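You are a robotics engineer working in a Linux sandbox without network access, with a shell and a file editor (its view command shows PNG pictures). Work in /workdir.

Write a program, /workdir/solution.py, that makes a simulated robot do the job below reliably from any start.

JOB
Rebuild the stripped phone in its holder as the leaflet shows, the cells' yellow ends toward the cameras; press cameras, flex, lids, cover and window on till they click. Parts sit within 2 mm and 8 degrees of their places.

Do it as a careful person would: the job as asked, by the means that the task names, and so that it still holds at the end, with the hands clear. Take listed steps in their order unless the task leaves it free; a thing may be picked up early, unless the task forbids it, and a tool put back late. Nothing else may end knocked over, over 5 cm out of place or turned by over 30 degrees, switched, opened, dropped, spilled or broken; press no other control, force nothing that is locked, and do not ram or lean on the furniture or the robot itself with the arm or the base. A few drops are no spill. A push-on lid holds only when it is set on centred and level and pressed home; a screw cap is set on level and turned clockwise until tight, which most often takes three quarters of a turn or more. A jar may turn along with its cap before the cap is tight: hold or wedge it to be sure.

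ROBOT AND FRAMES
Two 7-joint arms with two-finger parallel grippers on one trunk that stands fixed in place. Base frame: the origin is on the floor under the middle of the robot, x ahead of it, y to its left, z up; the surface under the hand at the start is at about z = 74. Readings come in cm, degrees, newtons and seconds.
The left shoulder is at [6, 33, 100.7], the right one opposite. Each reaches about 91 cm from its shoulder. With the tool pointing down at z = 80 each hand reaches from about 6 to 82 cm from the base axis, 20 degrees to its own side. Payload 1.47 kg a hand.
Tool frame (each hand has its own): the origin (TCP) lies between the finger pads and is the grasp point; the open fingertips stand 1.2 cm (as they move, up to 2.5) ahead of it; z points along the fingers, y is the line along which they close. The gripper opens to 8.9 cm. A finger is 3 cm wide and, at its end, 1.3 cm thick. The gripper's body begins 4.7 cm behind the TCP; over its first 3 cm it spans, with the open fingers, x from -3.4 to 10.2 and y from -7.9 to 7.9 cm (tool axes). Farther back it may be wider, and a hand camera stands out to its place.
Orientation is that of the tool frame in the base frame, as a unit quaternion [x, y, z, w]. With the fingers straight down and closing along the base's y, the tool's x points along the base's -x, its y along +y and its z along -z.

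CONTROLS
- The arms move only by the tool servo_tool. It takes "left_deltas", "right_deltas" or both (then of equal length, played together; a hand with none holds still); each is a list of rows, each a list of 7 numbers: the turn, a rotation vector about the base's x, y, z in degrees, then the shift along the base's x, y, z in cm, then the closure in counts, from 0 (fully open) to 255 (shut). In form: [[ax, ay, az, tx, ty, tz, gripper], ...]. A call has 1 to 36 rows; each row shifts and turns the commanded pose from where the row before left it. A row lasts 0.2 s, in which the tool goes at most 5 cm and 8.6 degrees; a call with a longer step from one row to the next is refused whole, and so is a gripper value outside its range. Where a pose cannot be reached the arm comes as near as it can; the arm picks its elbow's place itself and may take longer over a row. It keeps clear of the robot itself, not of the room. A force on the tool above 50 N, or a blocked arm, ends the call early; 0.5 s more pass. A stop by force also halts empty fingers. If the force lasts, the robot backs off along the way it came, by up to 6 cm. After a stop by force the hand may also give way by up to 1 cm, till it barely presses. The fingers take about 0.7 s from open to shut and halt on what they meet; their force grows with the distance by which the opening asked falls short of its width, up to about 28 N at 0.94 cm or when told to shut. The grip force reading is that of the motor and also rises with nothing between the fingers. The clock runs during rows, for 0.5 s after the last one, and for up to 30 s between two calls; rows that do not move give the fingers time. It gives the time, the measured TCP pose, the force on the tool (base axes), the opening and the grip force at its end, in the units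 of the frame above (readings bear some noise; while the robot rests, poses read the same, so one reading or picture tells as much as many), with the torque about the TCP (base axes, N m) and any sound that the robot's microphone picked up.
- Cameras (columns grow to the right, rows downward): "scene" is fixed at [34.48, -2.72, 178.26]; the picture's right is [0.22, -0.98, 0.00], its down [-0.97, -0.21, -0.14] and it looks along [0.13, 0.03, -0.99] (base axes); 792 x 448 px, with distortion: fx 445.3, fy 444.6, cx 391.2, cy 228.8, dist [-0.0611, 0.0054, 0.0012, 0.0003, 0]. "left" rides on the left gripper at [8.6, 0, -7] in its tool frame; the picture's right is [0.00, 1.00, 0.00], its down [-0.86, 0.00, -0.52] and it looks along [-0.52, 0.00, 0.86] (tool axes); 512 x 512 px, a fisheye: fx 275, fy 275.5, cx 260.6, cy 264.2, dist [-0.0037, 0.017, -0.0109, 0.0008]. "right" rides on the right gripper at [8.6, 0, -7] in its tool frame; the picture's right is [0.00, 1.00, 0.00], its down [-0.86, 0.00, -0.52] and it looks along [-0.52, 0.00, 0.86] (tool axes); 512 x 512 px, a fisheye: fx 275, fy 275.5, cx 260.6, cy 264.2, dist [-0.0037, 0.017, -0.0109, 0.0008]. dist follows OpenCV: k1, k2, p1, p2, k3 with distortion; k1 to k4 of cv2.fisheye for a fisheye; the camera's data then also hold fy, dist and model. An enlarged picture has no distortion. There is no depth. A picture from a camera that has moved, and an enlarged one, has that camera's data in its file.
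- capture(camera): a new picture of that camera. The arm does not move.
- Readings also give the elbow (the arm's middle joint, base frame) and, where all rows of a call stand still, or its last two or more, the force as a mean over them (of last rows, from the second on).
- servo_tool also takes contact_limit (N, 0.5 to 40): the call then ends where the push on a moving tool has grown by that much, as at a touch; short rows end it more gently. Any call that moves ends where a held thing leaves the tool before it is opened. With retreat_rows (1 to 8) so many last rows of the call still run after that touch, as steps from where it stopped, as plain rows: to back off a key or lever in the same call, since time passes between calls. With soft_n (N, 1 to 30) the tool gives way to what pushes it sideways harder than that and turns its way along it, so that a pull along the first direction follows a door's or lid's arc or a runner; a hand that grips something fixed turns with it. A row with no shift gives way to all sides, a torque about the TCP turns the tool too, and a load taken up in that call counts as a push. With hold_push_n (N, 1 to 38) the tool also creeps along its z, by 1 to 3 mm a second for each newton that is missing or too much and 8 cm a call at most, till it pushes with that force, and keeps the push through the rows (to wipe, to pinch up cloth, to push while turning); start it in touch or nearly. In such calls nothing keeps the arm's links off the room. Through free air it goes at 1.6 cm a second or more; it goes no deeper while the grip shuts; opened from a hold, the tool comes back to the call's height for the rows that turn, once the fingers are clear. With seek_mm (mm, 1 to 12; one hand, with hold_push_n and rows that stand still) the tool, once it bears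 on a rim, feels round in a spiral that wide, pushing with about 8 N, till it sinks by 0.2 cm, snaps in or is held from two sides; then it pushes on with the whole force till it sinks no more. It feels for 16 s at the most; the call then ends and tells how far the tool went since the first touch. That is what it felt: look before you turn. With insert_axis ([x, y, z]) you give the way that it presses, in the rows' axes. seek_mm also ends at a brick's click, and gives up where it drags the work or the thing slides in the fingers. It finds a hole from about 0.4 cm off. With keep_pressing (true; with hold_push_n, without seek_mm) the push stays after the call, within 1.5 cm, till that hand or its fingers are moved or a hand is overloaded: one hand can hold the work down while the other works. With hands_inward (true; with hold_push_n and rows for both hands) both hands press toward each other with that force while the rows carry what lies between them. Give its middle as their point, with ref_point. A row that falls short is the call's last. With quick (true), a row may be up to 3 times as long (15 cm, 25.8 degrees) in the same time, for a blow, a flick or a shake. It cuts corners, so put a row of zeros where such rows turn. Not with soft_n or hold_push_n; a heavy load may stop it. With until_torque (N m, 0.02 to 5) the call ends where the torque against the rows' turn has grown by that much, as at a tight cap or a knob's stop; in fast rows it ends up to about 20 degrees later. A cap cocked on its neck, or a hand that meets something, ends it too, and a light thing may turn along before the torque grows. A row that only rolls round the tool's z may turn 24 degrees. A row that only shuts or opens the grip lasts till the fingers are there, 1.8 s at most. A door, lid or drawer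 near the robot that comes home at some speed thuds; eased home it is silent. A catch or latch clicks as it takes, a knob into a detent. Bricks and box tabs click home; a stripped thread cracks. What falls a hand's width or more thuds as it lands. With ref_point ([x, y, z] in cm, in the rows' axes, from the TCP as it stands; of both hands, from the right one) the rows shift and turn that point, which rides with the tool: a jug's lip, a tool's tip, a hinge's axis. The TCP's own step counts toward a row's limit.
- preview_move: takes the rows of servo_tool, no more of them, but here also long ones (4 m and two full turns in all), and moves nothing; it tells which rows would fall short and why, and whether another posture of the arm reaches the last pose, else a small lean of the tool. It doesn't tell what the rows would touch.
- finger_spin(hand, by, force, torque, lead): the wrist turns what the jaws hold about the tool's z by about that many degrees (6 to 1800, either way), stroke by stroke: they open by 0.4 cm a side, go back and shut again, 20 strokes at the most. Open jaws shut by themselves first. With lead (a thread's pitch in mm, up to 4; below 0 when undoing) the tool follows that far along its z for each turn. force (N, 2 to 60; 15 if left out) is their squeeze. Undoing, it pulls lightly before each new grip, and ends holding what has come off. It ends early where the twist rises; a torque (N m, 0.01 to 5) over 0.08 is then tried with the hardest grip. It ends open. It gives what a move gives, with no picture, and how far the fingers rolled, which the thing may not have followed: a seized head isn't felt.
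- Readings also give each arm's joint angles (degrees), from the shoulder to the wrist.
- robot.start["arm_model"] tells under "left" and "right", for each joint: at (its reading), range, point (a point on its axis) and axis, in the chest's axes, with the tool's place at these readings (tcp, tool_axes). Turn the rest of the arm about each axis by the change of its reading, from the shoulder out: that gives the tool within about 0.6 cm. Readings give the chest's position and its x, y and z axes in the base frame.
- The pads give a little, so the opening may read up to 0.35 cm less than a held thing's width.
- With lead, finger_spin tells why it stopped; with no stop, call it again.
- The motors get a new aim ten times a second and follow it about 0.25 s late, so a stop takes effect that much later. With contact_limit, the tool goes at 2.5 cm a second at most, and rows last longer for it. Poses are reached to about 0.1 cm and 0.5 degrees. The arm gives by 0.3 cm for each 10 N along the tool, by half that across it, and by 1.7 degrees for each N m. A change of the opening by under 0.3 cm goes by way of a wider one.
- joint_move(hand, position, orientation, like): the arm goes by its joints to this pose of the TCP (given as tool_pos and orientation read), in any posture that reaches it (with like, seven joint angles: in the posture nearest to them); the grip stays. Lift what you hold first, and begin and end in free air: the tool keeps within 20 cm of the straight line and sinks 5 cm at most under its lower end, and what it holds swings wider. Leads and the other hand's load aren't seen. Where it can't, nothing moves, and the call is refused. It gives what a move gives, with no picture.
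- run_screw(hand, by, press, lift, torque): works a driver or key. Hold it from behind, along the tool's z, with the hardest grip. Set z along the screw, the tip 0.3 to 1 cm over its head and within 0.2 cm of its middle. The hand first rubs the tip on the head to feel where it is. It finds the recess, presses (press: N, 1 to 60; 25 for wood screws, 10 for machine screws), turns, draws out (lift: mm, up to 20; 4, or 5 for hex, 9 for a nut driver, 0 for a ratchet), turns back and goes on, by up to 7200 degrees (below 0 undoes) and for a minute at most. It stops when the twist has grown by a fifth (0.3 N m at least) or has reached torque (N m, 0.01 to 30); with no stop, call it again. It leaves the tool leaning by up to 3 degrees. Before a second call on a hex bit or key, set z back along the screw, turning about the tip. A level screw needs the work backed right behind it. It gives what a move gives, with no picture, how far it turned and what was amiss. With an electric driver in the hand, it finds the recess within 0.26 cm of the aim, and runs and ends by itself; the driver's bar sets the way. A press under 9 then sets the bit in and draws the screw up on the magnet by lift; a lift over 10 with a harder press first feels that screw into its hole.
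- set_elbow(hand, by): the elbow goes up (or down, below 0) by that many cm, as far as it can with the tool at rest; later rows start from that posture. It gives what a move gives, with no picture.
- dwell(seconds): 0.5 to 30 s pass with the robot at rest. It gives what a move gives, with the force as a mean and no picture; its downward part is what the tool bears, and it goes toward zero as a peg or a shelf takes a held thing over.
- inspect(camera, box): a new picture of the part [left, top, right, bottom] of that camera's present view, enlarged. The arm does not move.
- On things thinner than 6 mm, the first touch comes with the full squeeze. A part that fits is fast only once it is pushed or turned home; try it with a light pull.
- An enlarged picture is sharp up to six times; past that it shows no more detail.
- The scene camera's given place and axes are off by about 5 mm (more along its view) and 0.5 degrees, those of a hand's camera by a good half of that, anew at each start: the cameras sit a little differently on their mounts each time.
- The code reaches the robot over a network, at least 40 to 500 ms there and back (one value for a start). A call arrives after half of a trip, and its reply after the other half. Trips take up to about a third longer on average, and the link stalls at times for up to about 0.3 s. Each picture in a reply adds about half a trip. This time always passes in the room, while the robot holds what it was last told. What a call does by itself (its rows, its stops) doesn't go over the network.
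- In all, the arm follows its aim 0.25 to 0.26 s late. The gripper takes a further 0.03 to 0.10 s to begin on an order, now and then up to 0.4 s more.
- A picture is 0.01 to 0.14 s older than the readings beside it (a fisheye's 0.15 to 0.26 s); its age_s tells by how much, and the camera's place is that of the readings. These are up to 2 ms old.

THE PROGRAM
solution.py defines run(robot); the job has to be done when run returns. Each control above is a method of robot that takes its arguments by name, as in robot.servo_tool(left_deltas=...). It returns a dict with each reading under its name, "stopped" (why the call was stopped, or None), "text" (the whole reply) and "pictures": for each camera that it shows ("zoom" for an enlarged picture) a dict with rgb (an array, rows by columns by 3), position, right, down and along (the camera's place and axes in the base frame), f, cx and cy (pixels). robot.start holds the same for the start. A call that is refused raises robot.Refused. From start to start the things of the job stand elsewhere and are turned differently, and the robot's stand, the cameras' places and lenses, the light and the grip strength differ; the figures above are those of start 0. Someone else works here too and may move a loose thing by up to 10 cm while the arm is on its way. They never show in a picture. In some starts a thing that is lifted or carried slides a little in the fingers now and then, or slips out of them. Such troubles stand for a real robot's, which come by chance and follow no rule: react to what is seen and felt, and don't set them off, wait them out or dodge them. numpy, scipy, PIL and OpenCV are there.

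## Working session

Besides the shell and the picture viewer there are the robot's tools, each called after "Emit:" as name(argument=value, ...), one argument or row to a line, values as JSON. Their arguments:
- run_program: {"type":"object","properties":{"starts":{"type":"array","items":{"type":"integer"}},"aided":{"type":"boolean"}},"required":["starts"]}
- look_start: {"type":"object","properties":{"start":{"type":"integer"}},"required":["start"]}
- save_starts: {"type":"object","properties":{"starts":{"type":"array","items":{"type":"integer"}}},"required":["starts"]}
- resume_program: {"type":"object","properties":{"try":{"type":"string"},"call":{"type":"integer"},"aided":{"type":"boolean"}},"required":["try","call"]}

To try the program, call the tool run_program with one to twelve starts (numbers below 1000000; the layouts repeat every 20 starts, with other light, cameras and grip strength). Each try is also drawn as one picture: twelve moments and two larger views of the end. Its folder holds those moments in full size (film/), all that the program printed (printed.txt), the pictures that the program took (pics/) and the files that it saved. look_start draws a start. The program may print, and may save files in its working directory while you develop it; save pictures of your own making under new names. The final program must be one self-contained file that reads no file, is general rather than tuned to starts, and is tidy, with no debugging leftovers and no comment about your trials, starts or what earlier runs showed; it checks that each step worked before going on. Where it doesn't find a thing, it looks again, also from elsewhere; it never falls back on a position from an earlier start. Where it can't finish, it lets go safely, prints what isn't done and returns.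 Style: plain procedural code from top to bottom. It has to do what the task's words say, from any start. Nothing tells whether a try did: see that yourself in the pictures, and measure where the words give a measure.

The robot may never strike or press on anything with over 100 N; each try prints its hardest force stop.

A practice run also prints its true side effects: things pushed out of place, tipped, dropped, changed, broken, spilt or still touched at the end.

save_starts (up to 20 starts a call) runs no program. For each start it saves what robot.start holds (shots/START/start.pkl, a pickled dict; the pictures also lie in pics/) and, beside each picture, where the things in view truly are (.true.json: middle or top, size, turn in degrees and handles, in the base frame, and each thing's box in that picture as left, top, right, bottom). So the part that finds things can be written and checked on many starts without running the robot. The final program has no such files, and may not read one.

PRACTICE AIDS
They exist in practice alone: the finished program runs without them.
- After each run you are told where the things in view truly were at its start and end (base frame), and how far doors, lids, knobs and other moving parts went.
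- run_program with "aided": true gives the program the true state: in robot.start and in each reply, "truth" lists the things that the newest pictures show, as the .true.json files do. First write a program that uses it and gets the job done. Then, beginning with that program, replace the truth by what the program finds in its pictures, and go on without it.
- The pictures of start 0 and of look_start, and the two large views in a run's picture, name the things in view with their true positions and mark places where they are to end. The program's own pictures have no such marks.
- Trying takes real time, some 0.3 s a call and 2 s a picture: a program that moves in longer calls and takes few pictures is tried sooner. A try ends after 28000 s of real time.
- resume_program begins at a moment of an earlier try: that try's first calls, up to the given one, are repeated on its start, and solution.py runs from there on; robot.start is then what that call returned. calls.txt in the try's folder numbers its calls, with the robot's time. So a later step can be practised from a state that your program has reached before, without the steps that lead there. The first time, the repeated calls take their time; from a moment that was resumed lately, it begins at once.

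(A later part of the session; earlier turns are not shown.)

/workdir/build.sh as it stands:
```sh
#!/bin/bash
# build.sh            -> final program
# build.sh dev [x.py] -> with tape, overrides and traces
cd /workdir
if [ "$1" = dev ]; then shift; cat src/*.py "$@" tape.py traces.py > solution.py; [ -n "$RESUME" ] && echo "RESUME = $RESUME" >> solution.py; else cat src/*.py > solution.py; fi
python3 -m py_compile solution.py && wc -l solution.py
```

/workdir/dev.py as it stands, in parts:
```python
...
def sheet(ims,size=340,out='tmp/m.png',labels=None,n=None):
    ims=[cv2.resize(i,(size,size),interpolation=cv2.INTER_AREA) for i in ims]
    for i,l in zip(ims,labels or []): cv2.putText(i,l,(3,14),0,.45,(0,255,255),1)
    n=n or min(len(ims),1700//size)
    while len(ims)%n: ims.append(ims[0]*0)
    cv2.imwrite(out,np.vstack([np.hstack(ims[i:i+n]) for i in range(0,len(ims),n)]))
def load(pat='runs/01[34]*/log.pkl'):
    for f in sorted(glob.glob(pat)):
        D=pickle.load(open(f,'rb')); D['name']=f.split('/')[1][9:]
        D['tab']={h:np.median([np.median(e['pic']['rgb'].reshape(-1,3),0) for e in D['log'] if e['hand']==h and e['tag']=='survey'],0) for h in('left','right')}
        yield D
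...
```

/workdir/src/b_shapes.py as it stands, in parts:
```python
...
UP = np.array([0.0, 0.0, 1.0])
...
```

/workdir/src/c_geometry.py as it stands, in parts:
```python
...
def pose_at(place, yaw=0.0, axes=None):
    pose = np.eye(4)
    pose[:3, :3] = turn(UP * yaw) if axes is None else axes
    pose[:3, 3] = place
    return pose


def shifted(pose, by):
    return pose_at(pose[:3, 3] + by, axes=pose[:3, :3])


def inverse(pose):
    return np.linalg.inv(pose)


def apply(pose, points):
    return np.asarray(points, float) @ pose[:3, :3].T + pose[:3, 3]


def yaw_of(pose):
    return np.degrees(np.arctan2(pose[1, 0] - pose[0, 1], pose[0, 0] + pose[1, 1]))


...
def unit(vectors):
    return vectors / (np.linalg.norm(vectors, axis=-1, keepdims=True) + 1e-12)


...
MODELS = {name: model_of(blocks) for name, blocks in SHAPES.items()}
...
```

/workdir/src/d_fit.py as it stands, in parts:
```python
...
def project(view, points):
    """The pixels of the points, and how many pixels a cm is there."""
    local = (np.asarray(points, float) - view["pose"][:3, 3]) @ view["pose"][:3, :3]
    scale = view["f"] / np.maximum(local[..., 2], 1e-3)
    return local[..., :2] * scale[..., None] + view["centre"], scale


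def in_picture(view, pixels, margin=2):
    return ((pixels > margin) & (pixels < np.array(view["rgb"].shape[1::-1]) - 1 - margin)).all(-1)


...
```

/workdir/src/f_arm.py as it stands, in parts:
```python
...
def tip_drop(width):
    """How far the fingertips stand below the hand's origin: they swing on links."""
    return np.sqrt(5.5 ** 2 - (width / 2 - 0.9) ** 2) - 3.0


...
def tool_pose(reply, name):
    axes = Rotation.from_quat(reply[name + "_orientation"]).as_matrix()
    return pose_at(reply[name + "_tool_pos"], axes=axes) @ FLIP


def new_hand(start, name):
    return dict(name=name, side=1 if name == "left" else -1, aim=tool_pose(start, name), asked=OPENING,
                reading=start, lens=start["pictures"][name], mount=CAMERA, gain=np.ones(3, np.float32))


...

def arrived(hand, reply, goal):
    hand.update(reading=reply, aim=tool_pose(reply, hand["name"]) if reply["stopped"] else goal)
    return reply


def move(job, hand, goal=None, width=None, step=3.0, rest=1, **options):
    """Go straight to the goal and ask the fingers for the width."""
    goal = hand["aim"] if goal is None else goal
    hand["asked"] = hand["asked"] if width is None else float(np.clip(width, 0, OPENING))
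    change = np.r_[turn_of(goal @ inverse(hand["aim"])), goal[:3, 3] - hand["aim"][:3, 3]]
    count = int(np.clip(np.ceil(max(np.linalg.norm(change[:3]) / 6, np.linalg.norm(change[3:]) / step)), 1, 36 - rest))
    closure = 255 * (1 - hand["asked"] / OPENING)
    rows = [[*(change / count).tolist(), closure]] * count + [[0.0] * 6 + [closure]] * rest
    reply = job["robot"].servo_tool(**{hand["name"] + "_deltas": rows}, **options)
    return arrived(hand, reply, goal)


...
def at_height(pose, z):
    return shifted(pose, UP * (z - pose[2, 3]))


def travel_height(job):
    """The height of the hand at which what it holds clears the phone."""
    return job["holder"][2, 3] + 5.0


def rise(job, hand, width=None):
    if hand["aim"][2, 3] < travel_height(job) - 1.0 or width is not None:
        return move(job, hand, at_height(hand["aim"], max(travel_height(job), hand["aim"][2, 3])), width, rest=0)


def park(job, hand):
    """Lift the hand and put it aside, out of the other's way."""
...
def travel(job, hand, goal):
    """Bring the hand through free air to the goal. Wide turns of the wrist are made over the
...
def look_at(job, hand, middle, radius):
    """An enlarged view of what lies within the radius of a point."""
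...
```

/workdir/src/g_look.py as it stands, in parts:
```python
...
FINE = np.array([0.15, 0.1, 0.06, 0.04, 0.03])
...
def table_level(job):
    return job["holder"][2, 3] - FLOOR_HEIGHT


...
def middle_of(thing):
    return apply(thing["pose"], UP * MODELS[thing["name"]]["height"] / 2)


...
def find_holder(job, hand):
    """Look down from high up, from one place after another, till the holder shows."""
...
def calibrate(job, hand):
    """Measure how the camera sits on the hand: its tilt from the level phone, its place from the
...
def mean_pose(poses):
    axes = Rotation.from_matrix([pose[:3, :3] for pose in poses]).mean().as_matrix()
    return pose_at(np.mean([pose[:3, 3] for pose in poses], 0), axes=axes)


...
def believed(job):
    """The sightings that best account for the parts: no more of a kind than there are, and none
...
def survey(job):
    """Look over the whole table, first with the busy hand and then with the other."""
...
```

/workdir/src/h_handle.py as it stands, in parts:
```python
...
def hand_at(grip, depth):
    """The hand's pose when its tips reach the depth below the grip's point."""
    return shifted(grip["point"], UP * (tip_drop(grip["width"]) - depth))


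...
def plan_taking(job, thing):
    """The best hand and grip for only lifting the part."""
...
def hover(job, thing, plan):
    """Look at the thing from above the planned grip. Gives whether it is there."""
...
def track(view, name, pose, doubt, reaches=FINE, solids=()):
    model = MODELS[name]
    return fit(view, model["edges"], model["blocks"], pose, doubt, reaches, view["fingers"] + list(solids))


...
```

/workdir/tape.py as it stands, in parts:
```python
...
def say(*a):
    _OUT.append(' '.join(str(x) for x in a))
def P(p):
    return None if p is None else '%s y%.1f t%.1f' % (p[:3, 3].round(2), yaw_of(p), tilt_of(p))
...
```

View /workdir/tmp/m.png

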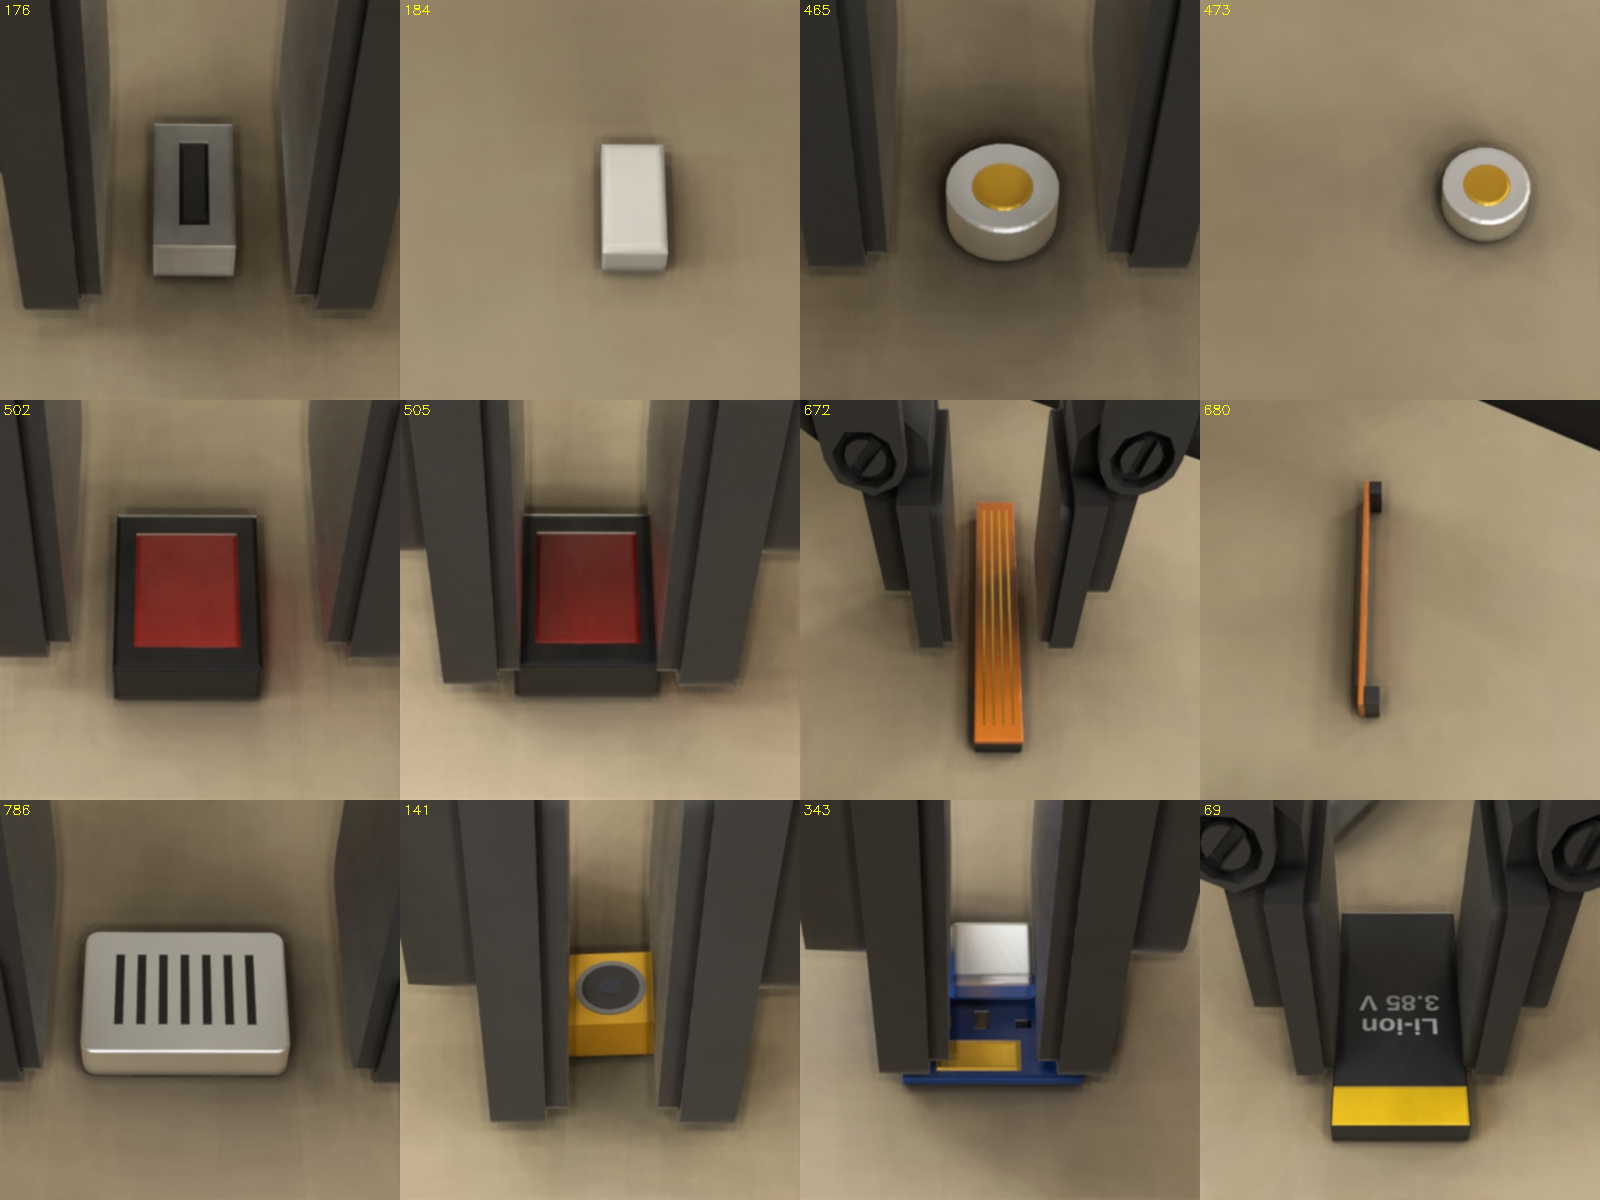

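```bash
cd /workdir && python3 - <<'E'
import re
s=open('src/f_arm.py').read()
old=s[s.index('def arrived('):s.index('def move(')]
new='''def arrived(hand, reply, goal):
    """Note where the hand is now aimed. After a touch that is on the line it was following."""
    read = tool_pose(reply, hand["name"])
    if reply["stopped"] and "row's line" in reply["stopped"] + reply["text"]:
        way = unit((goal - hand["aim"])[:3, 3])
        goal = shifted(goal, way * (way @ (read - goal)[:3, 3]))
    elif reply["stopped"]:
        goal = read
    hand.update(reading=reply, aim=goal)
    return reply


'''
open('src/f_arm.py','w').write(s.replace(old,new))
E
cat > exp3.py <<'E'
def run(robot):
    right, left = new_hand(robot.start, "right"), new_hand(robot.start, "left")
    job = dict(robot=robot, hands=[right, left], busy=None, holder=None, filled=[], loose=[])
    park(job, left)
    job["holder"] = find_holder(job, right)
    holder = mean_pose(calibrate(job, right))
    job["holder"] = H = pose_at(holder[:3, 3], yaw_of(holder))
    hand = right; n = 'right'
    mode = int(abs(robot.start['right_tool_pos'][0] * 100)) % 3
    sq = (0.25, 0.45, 0.9)[mode]
    say('squeeze', sq)
    job["hands"] = [right]
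    if mode == 0:
      for yaw in (0, -90):
        for side in (1, -1):
            p = H @ pose_at((-1, side * 5.2, 0), yaw)
            travel(job, hand, at_height(p, travel_height(job))); move(job, hand, width=0.0, rest=4)
            for dz in (0.2, 0.45, 0.9):
                q = shifted(p, UP * (tip_drop(0) - dz)); q = shifted(q, (2.5, 0, 0))
                move(job, hand, q, step=1)
                r = move(job, hand, shifted(q, (0, -side * 2.2, 0)), step=0.1, contact_limit=2)
                say('side', yaw, side, dz, apply(inverse(H), r[n + '_tool_pos']), r[n + '_wrist_force'])
                move(job, hand, q, step=1)
    survey(job)
    for name in ('speaker lid', 'copper lid', 'window', 'loudspeaker', 'motor', 'front camera', 'earpiece', 'cell'):
        things = [t for t in believed(job) if t['name'] == name and t['score'] > .5]
        if not things: continue
        thing = things[0]; plan = plan_taking(job, thing)
        if plan is None or not hover(job, thing, plan) or not thing['flat']: continue
        thing['pose'] = at_height(thing['pose'], table_level(job))
        plan = plan_taking(job, thing)
        grip = plan['take']; h = MODELS[name]['height']; radius = MODELS[name]['radius'] + .8
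        if grip['room'] < h - .1: continue
        travel(job, hand, at_height(grip['point'], travel_height(job)))
        move(job, hand, shifted(hand_at(grip, 0), UP * 1), grip['width'] + .6, step=2)
        def see():
            view = look_at(job, hand, middle_of(thing), radius)
            pose, share = track(view, name, thing['pose'], (0.4, 0.4, 0.4, 0.3, 0.3, 3), (0.3, *FINE, .03, .03))
            held = inverse(view['hand']) @ pose
            return held, share, pose
        r = move(job, hand, hand_at(grip, h + .5), step=.1, contact_limit=2)
        held, share, pose = see()
        dep = lambda held: held[2, 3] + h + tip_drop(grip['width'])
        say('TABLE', name, 'w', grip['width'], 'aimdepth %.2f' % (hand_at(grip, 0) - hand['aim'])[2, 3], 'vis %.2f' % dep(held), P(held), '%.2f' % share, r[n + '_width'], 'z %.2f' % pose[2, 3])
        for depth in (0.35, 0.28, 0.21, 0.14, 0.07):
            goal = shifted(hand['aim'], hand['aim'][:3, :3] @ (held[:3, 3] * (0, 1, 0)) + UP * (dep(held) - depth))
            move(job, hand, goal, step=.2)
            held, share, pose = see()
            r = move(job, hand, width=grip['width'] - sq, rest=4)
            w1, f1, z1 = r[n + '_width'], r[n + '_finger_force'], r[n + '_wrist_force']
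            r = move(job, hand, shifted(goal, UP * 1), step=.5, rest=3)
            w2 = r[n + '_width']
            h2, s2, p2 = track(v := look_at(job, hand, middle_of(thing) + UP * .5, radius + .5), name, v['hand'] @ held, (0.1, 0.1, 0.1, 2, 2, 3), (0.25, *FINE)) + (0,)
            h2 = inverse(v['hand']) @ h2
            say('GRIP', name, depth, 'vis %.2f y %.2f' % (dep(held), held[1, 3]), 'w %.2f f %.1f F %s w2 %.2f' % (w1, f1, z1, w2), 'up: %.2f %s %.2f' % (dep(h2), P(h2), s2))
            ok = s2 > .5 and w2 > grip['width'] - sq + .1
            if not ok: break
            move(job, hand, goal, step=.3, contact_limit=3)
            move(job, hand, width=grip['width'] + .6, rest=3)
            held, share, pose = see()
        move(job, hand, width=grip['width'] + .6, rest=3)
        rise(job, hand)
E
./build.sh dev exp3.py; for s in 3 4 5 8 14; do python3 -c "
import pickle;d=pickle.load(open('shots/$s/start.pkl','rb'));print($s,d['right_tool_pos'],int(abs(d['right_tool_pos'][0]*100))%3)"; done
```

```text
1403 solution.py
3 [35.81, -15.67, 109.24] 2
4 [41.63, -20.32, 102.16] 2
5 [38.99, 3.73, 104.91] 2
8 [42.3, -18.68, 103.44] 0
14 [46.36, 0.6, 106.2] 1
```

Emit:
run_program(
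  starts=[8,14,3],
)

```text
start 8: the program ran to its end; ended at 612 s after 351 calls; force stops 0; side effects: none; picture: runs/018_start8/film.png
truly, at the start (base frame, cm): battery cell middle [26.3, 3.1, 74.3], turned 31.0 degrees; battery cell middle [45.6, 18.9, 74.3], turned 95.0 degrees; earpiece middle [56.9, 7.6, 74.3], turned -21.0 degrees; main board middle [43.2, 10.9, 74.3], turned 50.0 degrees; usb board middle [28.3, 17.7, 74.3], turned 99.0 degrees; loudspeaker middle [61.5, -0.2, 74.3], turned -93.0 degrees; vibration motor middle [28.0, -13.8, 74.3], turned -98.0 degrees; front camera middle [26.3, 25.3, 74.3], turned 8.0 degrees; wide camera middle [35.3, 4.8, 74.4], turned -17.0 degrees; zoom camera middle [40.3, 3.9, 74.4], turned 83.0 degrees; flex bridge middle [28.5, -30.7, 74.3], turned 123.0 degrees; copper shield lid middle [25.7, -4.1, 74.2], turned -13.0 degrees; speaker lid middle [57.2, -19.7, 74.2], turned -80.0 degrees; teal back cover middle [41.1, -24.9, 74.5], turned -50.0 degrees; camera window middle [34.4, 16.1, 74.2], turned 169.0 degrees; parts rest middle [53.5, -5.0, 74.5], turned -90.0 degrees
truly, at the end (base frame, cm): battery cell middle [26.3, 3.2, 74.3], turned 31.0 degrees; battery cell middle [45.6, 18.9, 74.3], turned 95.0 degrees; earpiece middle [56.9, 7.5, 74.3], turned -21.0 degrees; main board middle [43.2, 10.9, 74.3], turned 50.0 degrees; usb board middle [28.3, 17.7, 74.3], turned 99.0 degrees; loudspeaker middle [61.6, -0.3, 74.3], turned -93.0 degrees; vibration motor middle [28.0, -13.7, 74.3], turned -99.0 degrees; front camera middle [26.3, 25.3, 74.3], turned 8.0 degrees; wide camera middle [35.3, 4.8, 74.4], turned -17.0 degrees; zoom camera middle [40.3, 3.9, 74.4],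 turned 83.0 degrees; flex bridge middle [28.5, -30.7, 74.3], turned 123.0 degrees; copper shield lid middle [25.6, -4.1, 74.2], turned -13.0 degrees; speaker lid middle [57.3, -19.8, 74.2], turned -80.0 degrees; teal back cover middle [41.1, -24.9, 74.5], turned -50.0 degrees; camera window middle [34.4, 16.2, 74.2], turned 169.0 degrees; parts rest middle [53.5, -5.0, 74.5], turned -90.0 degrees
cpu 15 calls 351 t 612

start 14: the program ran to its end; ended at 301 s after 233 calls; force stops 0; side effects: none; picture: runs/018_start14/film.png
truly, at the start (base frame, cm): battery cell middle [43.8, 17.9, 74.3], turned 40.0 degrees; battery cell middle [33.2, 29.0, 74.3], turned 145.0 degrees; earpiece middle [59.0, -7.9, 74.3], turned -142.0 degrees; main board middle [27.2, 11.3, 74.3], turned 70.0 degrees; usb board middle [55.7, -18.2, 74.3], turned 171.0 degrees; loudspeaker middle [25.5, -10.8, 74.3], turned -149.0 degrees; front camera middle [50.6, 18.7, 74.3], turned 17.0 degrees; wide camera middle [41.6, -15.5, 74.4], turned -69.0 degrees; zoom camera middle [43.1, 31.2, 74.4], turned 7.0 degrees; flex bridge middle [25.7, -3.6, 74.3], turned 160.0 degrees; copper shield lid middle [49.8, -14.3, 74.2], turned 94.0 degrees; speaker lid middle [34.7, 12.8, 74.2], turned -115.0 degrees; teal back cover middle [32.8, -23.1, 74.5], turned 108.0 degrees; camera window middle [44.6, -28.0, 74.2], turned -26.0 degrees; parts rest middle [53.5, 0.0, 74.5], turned -90.0 degrees; end guide middle [45.4, 42.5, 75.1], turned -92.0 degrees
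truly, at the end (base frame, cm): battery cell middle [43.8, 17.9, 74.3], turned 40.0 degrees; battery cell middle [33.2, 29.0, 74.3], turned 145.0 degrees; earpiece middle [59.1, -8.0, 74.3], turned -142.0 degrees; main board middle [27.2, 11.3, 74.3], turned 70.0 degrees; usb board middle [55.7, -18.2, 74.3], turned 171.0 degrees; loudspeaker middle [25.5, -11.0, 74.3], turned -149.0 degrees; wide camera middle [41.6, -15.5, 74.4], turned -69.0 degrees; zoom camera middle [43.1, 31.2, 74.4], turned 7.0 degrees; flex bridge middle [25.7, -3.6, 74.3], turned 160.0 degrees; copper shield lid middle [49.0, -20.0, 74.2], turned 95.0 degrees; speaker lid middle [34.7, 12.8, 74.2], turned -116.0 degrees; teal back cover middle [32.8, -23.1, 74.5], turned 108.0 degrees; camera window middle [44.7, -27.8, 74.2], turned -26.0 degrees; parts rest middle [53.5, 0.0, 74.5], turned -90.0 degrees; phone leaflet middle [71.9, 5.2, 87.3], turned -90.0 degrees; end guide middle [39.2, 42.5, 75.1], turned -88.0 degrees
line 695, in swing
    reply = job["robot"].joint_move(
        hand=hand["name"], position=goal[:3, 3].tolist(), like=posture(hand, goal)[0].tolist(),
        orientation=Rotation.from_matrix((goal @ FLIP)[:3, :3]).as_quat().tolist())
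  File "solution.py", line 1361, in call
    try: r = getattr(s.robot, name)(**kw)
             ~~~~~~~~~~~~~~~~~~~~~~^^^^^^
    return self._answer()
           ~~~~~~~~~~~~^^
Refused: it found no way there; nothing moved

cpu 15 calls 233 t 300

start 3: the program ran to its end; ended at 290 s after 179 calls; force stops 0; side effects: none; picture: runs/018_start3/film.png
truly, at the start (base frame, cm): battery cell middle [39.6, 10.3, 74.3], turned -26.0 degrees; battery cell middle [70.2, 19.5, 74.3], turned 175.0 degrees; earpiece middle [58.0, 9.8, 74.3], turned 116.0 degrees; main board middle [35.1, -1.2, 74.3], turned -137.0 degrees; usb board middle [33.9, -29.3, 74.3], turned 150.0 degrees; loudspeaker middle [54.6, 11.6, 74.3], turned 162.0 degrees; vibration motor middle [37.0, -12.5, 74.3], turned 6.0 degrees; front camera middle [69.4, 2.2, 74.3], turned -97.0 degrees; wide camera middle [69.4, 8.7, 74.4], turned 9.0 degrees; zoom camera middle [43.2, 3.8, 74.4], turned 137.0 degrees; flex bridge middle [69.7, -14.9, 74.3], turned 21.0 degrees; copper shield lid middle [61.8, 11.9, 74.2], turned 13.0 degrees; speaker lid middle [73.8, 9.1, 74.2], turned 91.0 degrees; teal back cover middle [55.0, -28.0, 74.5], turned -107.0 degrees; camera window middle [43.6, -17.1, 74.2], turned 117.0 degrees; end guide middle [43.0, 37.5, 75.1], turned -94.0 degrees
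truly, at the end (base frame, cm): battery cell middle [41.0, 9.8, 74.3], turned -26.0 degrees; battery cell middle [70.2, 19.5, 74.3], turned 175.0 degrees; earpiece middle [58.0, 9.8, 74.3], turned 115.0 degrees; main board middle [35.1, -1.2, 74.3], turned -137.0 degrees; usb board middle [33.9, -29.3, 74.3], turned 150.0 degrees; loudspeaker middle [54.6, 11.6, 74.3], turned 162.0 degrees; vibration motor middle [36.9, -12.6, 74.3], turned 5.0 degrees; front camera middle [69.4, 2.2, 74.3], turned -97.0 degrees; wide camera middle [69.4, 8.7, 74.4], turned 9.0 degrees; zoom camera middle [43.2, 3.8, 74.4], turned 137.0 degrees; flex bridge middle [69.7, -14.9, 74.3], turned 21.0 degrees; copper shield lid middle [61.8, 11.9, 74.2], turned 13.0 degrees; speaker lid middle [73.8, 9.1, 74.2], turned 91.0 degrees; teal back cover middle [55.0, -28.0, 74.5], turned -107.0 degrees; camera window middle [44.1, -26.7, 74.2], turned 115.0 degrees; end guide middle [36.8, 37.5, 75.1], turned -87.0 degrees
cpu 13 calls 179 t 289
```

```bash
cd /workdir && for s in 8 14 3; do echo "== $s"; grep -E "^(squeeze|side|TABLE|GRIP|   REF)|left the" runs/018_start$s/trace.txt | cut -c1-190; done
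```

```text
== 8
squeeze 0.25
side 0 1 0.2 [1.43 4.11 2.13] [-0.7, -0.4, 0.9]
side 0 1 0.45 [1.56 4.2  1.96] [0.4, 0.2, 0.3]
side 0 1 0.9 [1.44 4.16 1.58] [0.5, -0.3, 0.7]
side 0 -1 0.2 [ 1.38 -4.02  2.17] [0.0, -0.8, 0.1]
side 0 -1 0.45 [ 1.45 -4.17  1.95] [0.1, 0.0, -0.2]
side 0 -1 0.9 [ 1.51 -4.24  1.59] [0.3, -0.5, 0.4]
side -90 1 0.2 [1.41 4.53 2.24] [-0.4, -0.2, -0.7]
side -90 1 0.45 [1.59 4.47 2.12] [-0.1, 0.8, -0.5]
side -90 1 0.9 [1.33 4.42 1.51] [-0.5, 0.8, -0.4]
side -90 -1 0.2 [ 1.63 -4.4   2.2 ] [-0.1, -0.5, 0.0]
side -90 -1 0.45 [ 1.46 -4.41  1.84] [0.2, -0.7, -1.1]
side -90 -1 0.9 [ 1.43 -4.48  1.46] [0.2, 0.3, 0.3]
TABLE speaker lid w 2.2 aimdepth 0.36 vis 0.50 [-0.03 -0.01 -2.4 ] y89.8 t0.3 0.96 2.78 z 74.06
GRIP speaker lid 0.35 vis 0.41 y -0.02 w 2.25 f 8.4 F [-0.6, 0.6, 2.5] w2 2.25 up: 0.38 [-0.03  0.   -2.52] y89.9 t1.4 0.95
GRIP speaker lid 0.28 vis 0.19 y 0.01 w 1.96 f 0.5 F [1.3, 0.2, 1.8] w2 1.96 up: 0.14 [-0.05  0.01 -2.76] y89.3 t0.5 0.14
TABLE copper lid w 2.2 aimdepth 0.40 vis 0.46 [ 0.06 -0.02 -2.49] y180.0 t0.1 0.97 2.78 z 74.07
GRIP copper lid 0.35 vis 0.32 y 0.05 w 2.23 f 6.9 F [0.5, 0.1, -0.2] w2 2.23 up: 0.27 [ 0.06  0.07 -2.68] y-179.3 t2.1 0.91
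GRIP copper lid 0.28 vis 0.37 y 0.01 w 2.21 f 8.2 F [-0.2, -0.4, -0.3] w2 2.21 up: 0.32 [ 0.03 -0.07 -2.62] y179.7 t1.8 0.91
GRIP copper lid 0.21 vis 0.24 y 0.02 w 1.91 f 0.1 F [-0.7, -0.3, 4.8] w2 1.95 up: 0.16 [-0.14  0.02 -2.79] y-179.2 t0.5 0.07
TABLE window w 2.08 aimdepth 0.44 vis 0.46 [-0.05 -0.17 -2.44] y-179.9 t0.1 0.87 2.64 z 73.99
GRIP window 0.35 vis 0.46 y -0.02 w 2.13 f 5.7 F [-0.1, -0.2, -0.1] w2 2.13 up: 0.46 [-0.05  0.01 -2.43] y-180.0 t0.3 0.88
GRIP window 0.28 vis 0.26 y 0.00 w 2.11 f 5.8 F [-0.5, 0.0, 0.1] w2 2.11 up: 0.29 [-0.04  0.   -2.61] y180.0 t0.4 0.89
GRIP window 0.21 vis 0.20 y 0.01 w 2.12 f 6.2 F [-0.6, 0.6, 2.1] w2 2.12 up: 0.25 [-0.02  0.   -2.65] y-179.9 t0.4 0.89
GRIP window 0.14 vis 0.11 y 0.01 w 2.02 f 3.7 F [-0.2, -0.2, 0.5] w2 2.02 up: 0.09 [ 0.01  0.01 -2.81] y-179.9 t0.1 0.86
GRIP window 0.07 vis 0.08 y 0.00 w 2.02 f 3.9 F [-1.0, 0.0, 0.9] w2 2.02 up: 0.07 [ 0.01  0.   -2.83] y-179.9 t0.1 0.83
TABLE loudspeaker w 1.9 aimdepth 0.48 vis 0.52 [-0.09 -0.03 -2.48] y90.0 t0.3 0.91 2.45 z 74.00
GRIP loudspeaker 0.35 vis 0.39 y -0.03 w 1.87 f 5.9 F [-0.6, 0.8, -0.1] w2 1.87 up: 0.33 [-0.02  0.   -2.67] y90.0 t1.0 0.90
GRIP loudspeaker 0.28 vis 0.33 y 0.01 w 1.88 f 5.7 F [-0.5, -0.9, -0.2] w2 1.88 up: 0.27 [-0.03  0.   -2.73] y89.9 t0.9 0.91
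GRIP loudspeaker 0.21 vis 0.19 y 0.01 w 1.66 f 0.8 F [-0.8, -1.0, 3.4] w2 1.66 up: 0.15 [-0.19  0.   -2.85] y90.0 t0.3 0.22
TABLE motor w 1.1 aimdepth 0.41 vis 0.50 [-0.03 -0.15 -2.49] y134.9 t0.1 0.98 1.72 z 74.04
GRIP motor 0.35 vis 0.34 y 0.06 w 1.09 f 6.2 F [0.5, 0.2, -0.5] w2 1.09 up: 0.33 [-0.03  0.   -2.66] y134.9 t0.9 0.92
GRIP motor 0.28 vis 0.25 y 0.01 w 1.07 f 4.5 F [0.1, -0.7, 0.5] w2 1.07 up: 0.23 [-0.02  0.   -2.76] y134.9 t0.5 0.93
GRIP motor 0.21 vis 0.25 y 0.00 w 1.07 f 14.0 F [-0.1, 0.4, 0.0] w2 1.07 up: 0.24 [-0.01  0.   -2.75] y134.9 t0.4 0.91
GRIP motor 0.14 vis 0.08 y -0.09 w 0.82 f 0.0 F [-0.6, -0.4, 3.0] w2 0.82 up: 0.09 [-0.13 -0.1  -2.9 ] y134.9 t0.9 0.40
TABLE earpiece w 0.8 aimdepth 0.48 vis 0.51 [-0.15  0.04 -2.47] y90.2 t0.2 0.97 1.41 z 74.05
GRIP earpiece 0.35 vis 0.30 y -0.03 w 0.81 f 5.1 F [-0.2, 0.1, -0.9] w2 0.81 up: 0.26 [-0.04  0.01 -2.71] y90.2 t0.7 0.90
GRIP earpiece 0.28 vis 0.30 y 0.00 w 0.80 f 5.8 F [-0.8, -0.4, 1.3] w2 0.80 up: 0.27 [-0.04  0.01 -2.71] y90.2 t0.6 0.89
GRIP earpiece 0.21 vis 0.30 y 0.01 w 0.81 f 6.1 F [-0.2, 0.9, 0.4] w2 0.81 up: 0.24 [-0.04  0.   -2.73] y90.1 t0.6 0.91
GRIP earpiece 0.14 vis 0.19 y 0.01 w 0.34 f 0.0 F [-0.4, -0.6, 2.7] w2 0.55 up: 0.10 [-0.13  0.02 -2.88] y90.5 t0.4 0.31
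TABLE cell w 5.4 aimdepth 0.54 vis 0.51 [ 0.08 -0.08 -2.23] y-90.0 t0.4 0.82 5.99 z 73.92
GRIP cell 0.35 vis 0.41 y 0.02 w 5.40 f 4.6 F [0.2, 0.5, -0.4] w2 5.40 up: 0.47 [ 0.01  0.01 -2.28] y-90.5 t1.4 0.81
GRIP cell 0.28 vis 0.38 y -0.01 w 5.41 f 5.5 F [0.4, 0.1, -0.1] w2 5.41 up: 0.44 [ 0.01  0.01 -2.31] y-90.3 t1.5 0.80
GRIP cell 0.21 vis 0.19 y -0.01 w 5.40 f 5.7 F [1.0, -0.1, 0.4] w2 5.40 up: 0.25 [ 0.02  0.01 -2.5 ] y-90.4 t1.6 0.80
GRIP cell 0.14 vis 0.10 y -0.01 w 5.38 f 5.8 F [0.7, -0.2, 0.0] w2 5.38 up: 0.17 [ 0.02  0.01 -2.58] y-90.4 t1.6 0.78
GRIP cell 0.07 vis 0.19 y 0.02 w 5.42 f 5.5 F [0.2, 0.1, 0.6] w2 5.42 up: 0.18 [ 0.02  0.01 -2.57] y-90.4 t1.6 0.81
== 14
squeeze 0.45
TABLE speaker lid w 2.2 aimdepth 0.34 vis 0.52 [-0.05  0.07 -2.38] y-89.8 t0.3 0.95 2.79 z 74.12
GRIP speaker lid 0.35 vis 0.37 y -0.03 w 2.25 f 12.1 F [-0.6, -0.1, -0.1] w2 2.25 up: 0.37 [ 0.02  0.01 -2.53] y-90.7 t0.9 0.95
GRIP speaker lid 0.28 vis 0.32 y 0.01 w 2.26 f 12.1 F [0.1, 0.6, 0.2] w2 2.26 up: 0.29 [ 0.02  0.   -2.61] y-90.3 t1.2 0.95
GRIP speaker lid 0.21 vis 0.20 y 0.00 w 1.80 f 0.6 F [0.6, 0.2, 2.6] w2 1.77 up: 0.13 [-0.12  0.05 -2.76] y-90.0 t0.8 0.18
TABLE copper lid w 2.2 aimdepth 0.38 vis 1.78 [-1.16  0.03 -1.16] y180.0 t0.2 0.31 2.85 z 75.37
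GRIP copper lid 0.35 vis -1.07 y -0.02 w 1.72 f 0.1 F [1.2, 0.8, 0.1] w2 1.72 up: -1.08 [-0.01 -0.05 -4.03] y179.8 t0.3 0.04
TABLE window w 3.76 aimdepth 0.45 vis 0.47 [ 0.02 -0.01 -2.34] y-90.1 t0.2 0.84 4.35 z 73.94
GRIP window 0.35 vis 0.38 y -0.01 w 3.79 f 9.7 F [0.5, -0.3, -0.5] w2 3.79 up: 0.37 [ 0.03  0.01 -2.45] y-90.0 t0.3 0.79
GRIP window 0.28 vis 0.33 y 0.01 w 3.81 f 10.6 F [-0.5, 0.0, -0.5] w2 3.81 up: 0.31 [ 0.02  0.   -2.5 ] y-90.3 t0.6 0.79
GRIP window 0.21 vis 0.24 y 0.00 w 3.81 f 10.0 F [0.5, -0.7, -0.3] w2 3.81 up: 0.23 [-0.    0.01 -2.58] y-89.8 t0.7 0.80
GRIP window 0.14 vis 0.21 y 0.00 w 3.29 f 0.2 F [0.2, -0.6, 2.8] w2 3.29 up: 0.23 [-0.01 -0.03 -2.59] y-91.8 t1.0 0.19
TABLE loudspeaker w 1.9 aimdepth 0.52 vis 0.38 [ 0.1   0.04 -2.62] y-89.9 t0.1 0.84 2.47 z 73.88
GRIP loudspeaker 0.35 vis 0.50 y 0.03 w 1.87 f 11.6 F [-0.8, 0.4, 1.3] w2 1.87 up: 0.38 [ 0.1   0.   -2.62] y-90.0 t0.3 0.90
GRIP loudspeaker 0.28 vis 0.26 y 0.00 w 1.48 f 1.2 F [-1.4, 0.5, 5.2] w2 1.44 up: 0.35 [-0.02  0.   -2.65] y-89.8 t0.9 0.31
TABLE motor w 1.1 aimdepth 0.52 vis 0.50 [ 0.    0.07 -2.49] y135.1 t0.3 0.97 1.73 z 74.01
GRIP motor 0.35 vis 0.41 y 0.08 w 1.07 f 14.6 F [-0.8, 0.0, -0.1] w2 1.07 up: 0.40 [-0.    0.01 -2.59] y135.0 t0.6 0.90
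GRIP motor 0.28 vis 0.33 y 0.01 w 1.08 f 10.6 F [1.1, 0.2, -0.1] w2 1.08 up: 0.32 [ 0.    0.01 -2.67] y135.1 t0.4 0.89
GRIP motor 0.21 vis 0.23 y 0.01 w 0.61 f 0.1 F [0.1, 0.7, 2.3] w2 0.61 up: 0.23 [-0.07  0.01 -2.76] y135.1 t0.8 0.45
TABLE front camera w 0.9 aimdepth 0.48 vis 0.53 [-0.14 -0.03 -2.45] y-180.0 t0.3 0.96 1.51 z 74.06
GRIP front camera 0.35 vis 0.43 y -0.03 w 0.94 f 10.4 F [-0.4, 0.2, -0.5] w2 0.94 up: 0.38 [-0.14  0.01 -2.6 ] y178.1 t0.4 0.89
GRIP front camera 0.28 vis 0.33 y 0.01 w 0.91 f 10.5 F [-0.2, -0.1, -0.2] w2 0.91 up: 0.34 [-0.12  0.01 -2.64] y178.8 t1.0 0.89
   #198 servo_tool stops so far: 1 | stopped in row 3: the held thing left the tool; the commanded pose is now the measured one
GRIP front camera 0.21 vis 0.23 y 0.01 w 0.00 f 19.9 F [0.3, -0.4, 2.4] w2 0.41 up: 0.21 [-0.16  0.01 -2.77] y-179.9 t0.5 0.38
TABLE earpiece w 1.6 aimdepth 0.42 vis 0.54 [-0.    0.05 -2.46] y-179.9 t0.1 0.95 2.2 z 74.11
GRIP earpiece 0.35 vis 0.34 y -0.03 w 1.62 f 10.8 F [0.1, -0.6, 0.6] w2 1.62 up: 0.32 [ 0.1   0.01 -2.68] y-179.9 t0.3 0.92
GRIP earpiece 0.28 vis 0.37 y 0.01 w 1.62 f 10.4 F [0.9, 0.4, 1.1] w2 1.62 up: 0.30 [ 0.09  0.01 -2.7 ] y-179.9 t0.6 0.92
GRIP earpiece 0.21 vis 0.20 y 0.01 w 1.16 f 0.4 F [-0.2, 0.2, 3.6] w2 1.16 up: 0.15 [-0.01 -0.02 -2.85] y-179.4 t3.0 0.24
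   REFUSED it found no way there; nothing moved
== 3
squeeze 0.9
TABLE window w 2.08 aimdepth 0.33 vis 0.53 [-0.08 -0.12 -2.37] y-179.8 t0.1 0.14 2.65 z 74.19
GRIP window 0.35 vis 0.38 y 0.27 w 1.17 f 0.1 F [0.4, 0.2, -0.4] w2 1.17 up: 0.41 [ 0.02  0.27 -2.49] y179.9 t0.9 0.13
TABLE loudspeaker w 1.4 aimdepth 0.34 vis 0.51 [ 0.16 -0.04 -2.49] y180.0 t0.1 0.95 2.02 z 74.10
GRIP loudspeaker 0.35 vis 0.41 y -0.04 w 1.40 f 25.0 F [0.8, 0.8, 1.0] w2 1.40 up: 0.32 [ 0.23  0.   -2.67] y179.3 t0.4 0.80
GRIP loudspeaker 0.28 vis 0.35 y 0.00 w 1.39 f 24.7 F [0.3, 0.2, 0.1] w2 1.39 up: 0.29 [ 0.22  0.01 -2.71] y179.5 t0.3 0.80
GRIP loudspeaker 0.21 vis 0.16 y 0.03 w 0.04 f 0.3 F [0.0, -0.1, 2.5] w2 0.45 up: 0.18 [ 0.09  0.03 -2.82] y-179.8 t1.1 0.26
TABLE motor w 1.1 aimdepth 0.50 vis 0.50 [ 0.05 -0.04 -2.49] y149.9 t0.1 0.99 1.68 z 74.01
GRIP motor 0.35 vis 0.41 y 0.06 w 1.09 f 22.1 F [0.1, -0.2, -0.1] w2 1.09 up: 0.40 [ 0.08  0.   -2.59] y149.9 t0.7 0.88
GRIP motor 0.28 vis 0.30 y -0.00 w 1.07 f 22.3 F [-0.2, -0.2, -0.5] w2 1.07 up: 0.29 [ 0.07  0.01 -2.69] y150.0 t0.5 0.86
   #116 servo_tool stopped in row 3: the held thing left the tool; the commanded pose is now the measured one
GRIP motor 0.21 vis 0.18 y 0.01 w 0.00 f 6.6 F [0.0, 0.1, 3.7] w2 0.12 up: 0.10 [ 0.03  0.22 -2.89] y149.9 t2.5 0.76
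TABLE earpiece w 1.6 aimdepth 0.38 vis 0.55 [ 0.11  0.08 -2.45] y-179.9 t0.1 0.96 2.18 z 74.06
GRIP earpiece 0.35 vis 0.33 y -0.03 w 1.60 f 25.9 F [0.7, 0.2, -0.4] w2 1.60 up: 0.25 [ 0.17  0.02 -2.74] y179.8 t1.4 0.86
GRIP earpiece 0.28 vis 0.28 y -0.00 w 1.62 f 24.9 F [-0.1, -0.5, -0.8] w2 1.62 up: 0.20 [ 0.17  0.01 -2.79] y179.8 t1.3 0.86
GRIP earpiece 0.21 vis 0.18 y 0.01 w 0.66 f 0.1 F [0.3, 0.2, 1.3] w2 0.66 up: 0.09 [ 0.03  0.   -2.91] y-179.8 t0.1 0.48
TABLE cell w 2.4 aimdepth 0.48 vis 0.56 [ 0.05 -0.   -2.48] y-179.8 t0.6 0.97 2.98 z 74.00
GRIP cell 0.35 vis 0.34 y -0.01 w 2.41 f 23.1 F [-0.4, -0.2, -0.3] w2 2.41 up: 0.24 [ 0.16  0.   -2.8 ] y-179.9 t0.1 0.89
GRIP cell 0.28 vis 0.33 y 0.00 w 2.44 f 22.4 F [0.6, 0.4, -0.4] w2 2.44 up: 0.22 [ 0.14  0.01 -2.82] y179.9 t0.1 0.89
   #175 servo_tool stopped in row 5: the held thing left the tool; the commanded pose is now the measured one
   #176 servo_tool stopped in row 1: the held thing left the tool; the commanded pose is now the measured one
GRIP cell 0.21 vis 0.22 y 0.00 w 1.45 f 0.0 F [0.4, -0.6, 1.2] w2 1.45 up: 0.09 [-0.01 -0.   -2.95] y179.4 t5.5 0.32
```

```bash
cd /workdir
python3 - <<'E'
import pickle,numpy as np
L=pickle.load(open('runs/018_start14/tape.pkl','rb'))['log']
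for e in L[-4:]:
    print(e['name'],{k:np.round(v,1).tolist() if k!='hand' else v for k,v in e['kw'].items() if k in('position','like','hand')},e['r'].get('right_tool_pos'),e['r'].get('right_joint angles'),e['r'].get('left_tool_pos'),e['r'].get('left_elbow'))
print([e['r']['text'] for e in L if e['name']=='joint_move'][3])
L=pickle.load(open('runs/016_start8/tape.pkl','rb'))['log']
print(L[158]['r']['text'], L[158]['r'].keys(), L[158]['r']['stopped'])
for e in L[503:510]: print(e['name'],e['r'].get('t'),e['r'].get('right_tool_pos'),e['r'].get('right_width'),e['r'].get('stopped'))
E
export OMP_NUM_THREADS=1; cat > t22.py <<'E'
exec(open('dev.py').read())
import pickle
D=pickle.load(open('tmp/v16.pkl','rb')); print(type(D), D.keys() if isinstance(D,dict) else len(D))
E
python3 t22.py; cat t21.py
```

```text
inspect {} None None None None
servo_tool {} [59.04, -8.03, 77.85] [25.2, 36.1, 0.1, 98.9, 0.0, 45.1, -102.5] [38.06, 39.98, 104.77] [-3.88, 30.64, 128.5]
servo_tool {} [59.12, -7.99, 81.46] [24.9, 32.5, 0.4, 98.2, -0.2, 49.4, -102.4] [38.06, 39.98, 104.77] [-3.88, 30.64, 128.5]
joint_move {'hand': 'right', 'position': [33.1, 29.1, 81.6], 'like': [66.4, 51.1, 0.0, 66.0, 0.0, 62.9, -78.3]} None None None None
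<class 'dict'> dict_keys(['V', 'holder', 'log'])
exec(open('dev.py').read())
D=pickle.load(open('tmp/v16.pkl','rb')); V=D['V']; L=D['log']; tab=D['holder'][2,3]-2.6; print(tab)
for name,a,b in (('cell',62,69),('cell',98,105),('front camera',134,141),('earpiece',172,178),('usb',336,343),('motor',461,467),('motor',473,480),('loud',498,505),('flex',668,674),('lid',782,788)):
    s=name
    for n in range(a+1,b+1):
        e=L[n-1]
        if e['name']=='servo_tool':
            h=[k for k in e['kw'] if 'deltas' in k][0]; rows=np.array(e['kw'][h]); h=h[:-7]
            s+=' | dz %.2f read %.2f w %.2f'%(rows[:,5].sum(),e['r'][h+'_tool_pos'][2]-tab,e['r'][h+'_width'])+(' STOP' if e['r']['stopped'] else '')
        elif n in V: s+=' [aim %.2f view %.2f]'%(V[n]['aim'][2,3]-tab,V[n]['hand'][2,3]-tab)
    print(s)
ns=[176,184,465,473,503,505,672,680,786,141,343,69]
ns=[min(V,key=lambda k:abs(k-n)) for n in ns]
sheet([V[n]['rgb'][::-1,::-1,::-1] for n in ns],400,labels=[str(n) for n in ns])Traceback (most recent call last):
  File "<stdin>", line 5, in <module>
KeyError: 'text'
```

```bash
cd /workdir && export OMP_NUM_THREADS=1; cat > t22.py <<'E'
exec(open('dev.py').read())
D=pickle.load(open('tmp/v16.pkl','rb')); V=D['V']; L=D['log']
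print([e['r']['text'] for e in L if e['name']=='joint_move'][3])
print(L[158]['r']['text'], L[158]['r'].keys(), L[158]['r']['stopped'])
for e in L[503:510]: print(e['name'],e['r'].get('t'),e['r'].get('right_tool_pos'),e['r'].get('right_width'),e['r'].get('stopped'), e['kw'].get('position'))
p=np.array([27.7,-17,74.3]); ims=[]
for n,v in V.items():
    if 510<n<664:
        u,s=project(v,p)
        if in_picture(v,u,40):
            im=v['rgb'][int(u[1])-40:int(u[1])+40,int(u[0])-40:int(u[0])+40,::-1]; ims.append(im)
ims=ims[:3]+[V[680]['rgb'][::-1,::-1,::-1]]
sheet(ims,400)
E
python3 t22.py
```

```text
t: 20.8
left_tool_pos: [38.01, 40.14, 105.09]
left_orientation: [1.0, -0.002, -0.001, 0.001]
left_wrist_force: [-0.1, 0.3, 0.2]
left_torque: [0.0, 0.02, 0.0]
left_width: 8.89
left_finger_force: 0.1
left_joint angles: [-12.5, -29.6, 0.1, 130.8, 0.1, 78.9, -12.6]
left_elbow: [-3.42, 30.9, 128.65]
right_tool_pos: [35.11, -8.01, 83.98]
right_orientation: [0.924, 0.383, 0.001, 0.002]
right_wrist_force: [0.6, 0.0, 0.6]
right_torque: [-0.01, -0.01, 0.0]
right_width: 8.87
right_finger_force: 0.2
right_joint angles: [41.2, -4.3, -0.7, 145.1, -0.5, 39.2, -4.1]
right_elbow: [8.18, -31.09, 130.62]
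chest position: [0.15, -0.01, 100.7]
chest axes: [[1.0, 0.0, 0.0], [0.0, 1.0, 0.0], [0.0, 0.0, 1.0]]
t: 267.9
left_tool_pos: [38.05, 39.86, 105.0]
left_orientation: [1.0, 0.001, -0.003, -0.001]
left_wrist_force: [-0.2, 0.3, 0.5]
left_torque: [0.04, 0.01, 0.0]
left_width: 8.89
left_finger_force: 0.0
left_joint angles: [-12.7, -29.3, 0.4, 130.6, 0.0, 79.0, -12.2]
left_elbow: [-3.49, 30.76, 128.73]
right_tool_pos: [44.1, -7.01, 79.33]
right_orientation: [0.716, 0.698, 0.002, 0.001]
right_wrist_force: [-0.3, -1.8, 0.2]
right_torque: [0.02, 0.0, 0.04]
right_width: 0.91
right_finger_force: 27.8
right_joint angles: [36.7, 14.7, -2.4, 130.5, 0.9, 34.6, -54.9]
right_elbow: [16.25, -25.64, 127.62]
right joints allow a turn about the tool's z of: [270.0, -130.0]
chest position: [0.15, -0.01, 100.7]
chest axes: [[1.0, 0.0, 0.0], [0.0, 1.0, 0.0], [0.0, 0.0, 1.0]]
heard: snap
stopped in row 7 (right hand): the force on the tool changed by as much as was asked; the commanded pose now lies on the row's line, as far along as the tool got dict_keys(['stopped', 'text', 't', 'left_tool_pos', 'left_orientation', 'left_wrist_force', 'left_torque', 'left_width', 'left_finger_force', 'left_joint angles', 'left_elbow', 'right_tool_pos', 'right_orientation', 'right_wrist_force', 'right_torque', 'right_width', 'right_finger_force', 'right_joint angles', 'right_elbow', "right joints allow a turn about the tool's z of", 'chest position', 'chest axes', 'heard', 'stopped in row 7 (right hand)']) stopped in row 7 (right hand): the force on the tool changed by as much as was asked; the commanded pose now lies on the row's line, as far along as the tool got
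servo_tool 907.0 [61.92, -0.19, 76.86] 1.43 None None
inspect None None None None None
servo_tool 909.2 [61.86, -0.16, 77.47] 1.43 None None
servo_tool 910.5 [61.88, -0.28, 81.66] 1.43 None None
joint_move 912.4 [50.47, -0.19, 81.67] 1.43 None [50.486587228919845, -0.18808803433434357, 81.61922972950512]
joint_move 917.0 [33.5, -6.68, 81.8] 0.4 stopped (right hand): the held thing left the tool; the commanded pose is now the measured one [33.144436229001826, -6.869873115287019, 81.61922972950512]
joint_move 918.9 [45.99, -6.92, 93.98] 0.4 None [45.88658722891984, -7.020502981973446, 94.01922972950513]
```

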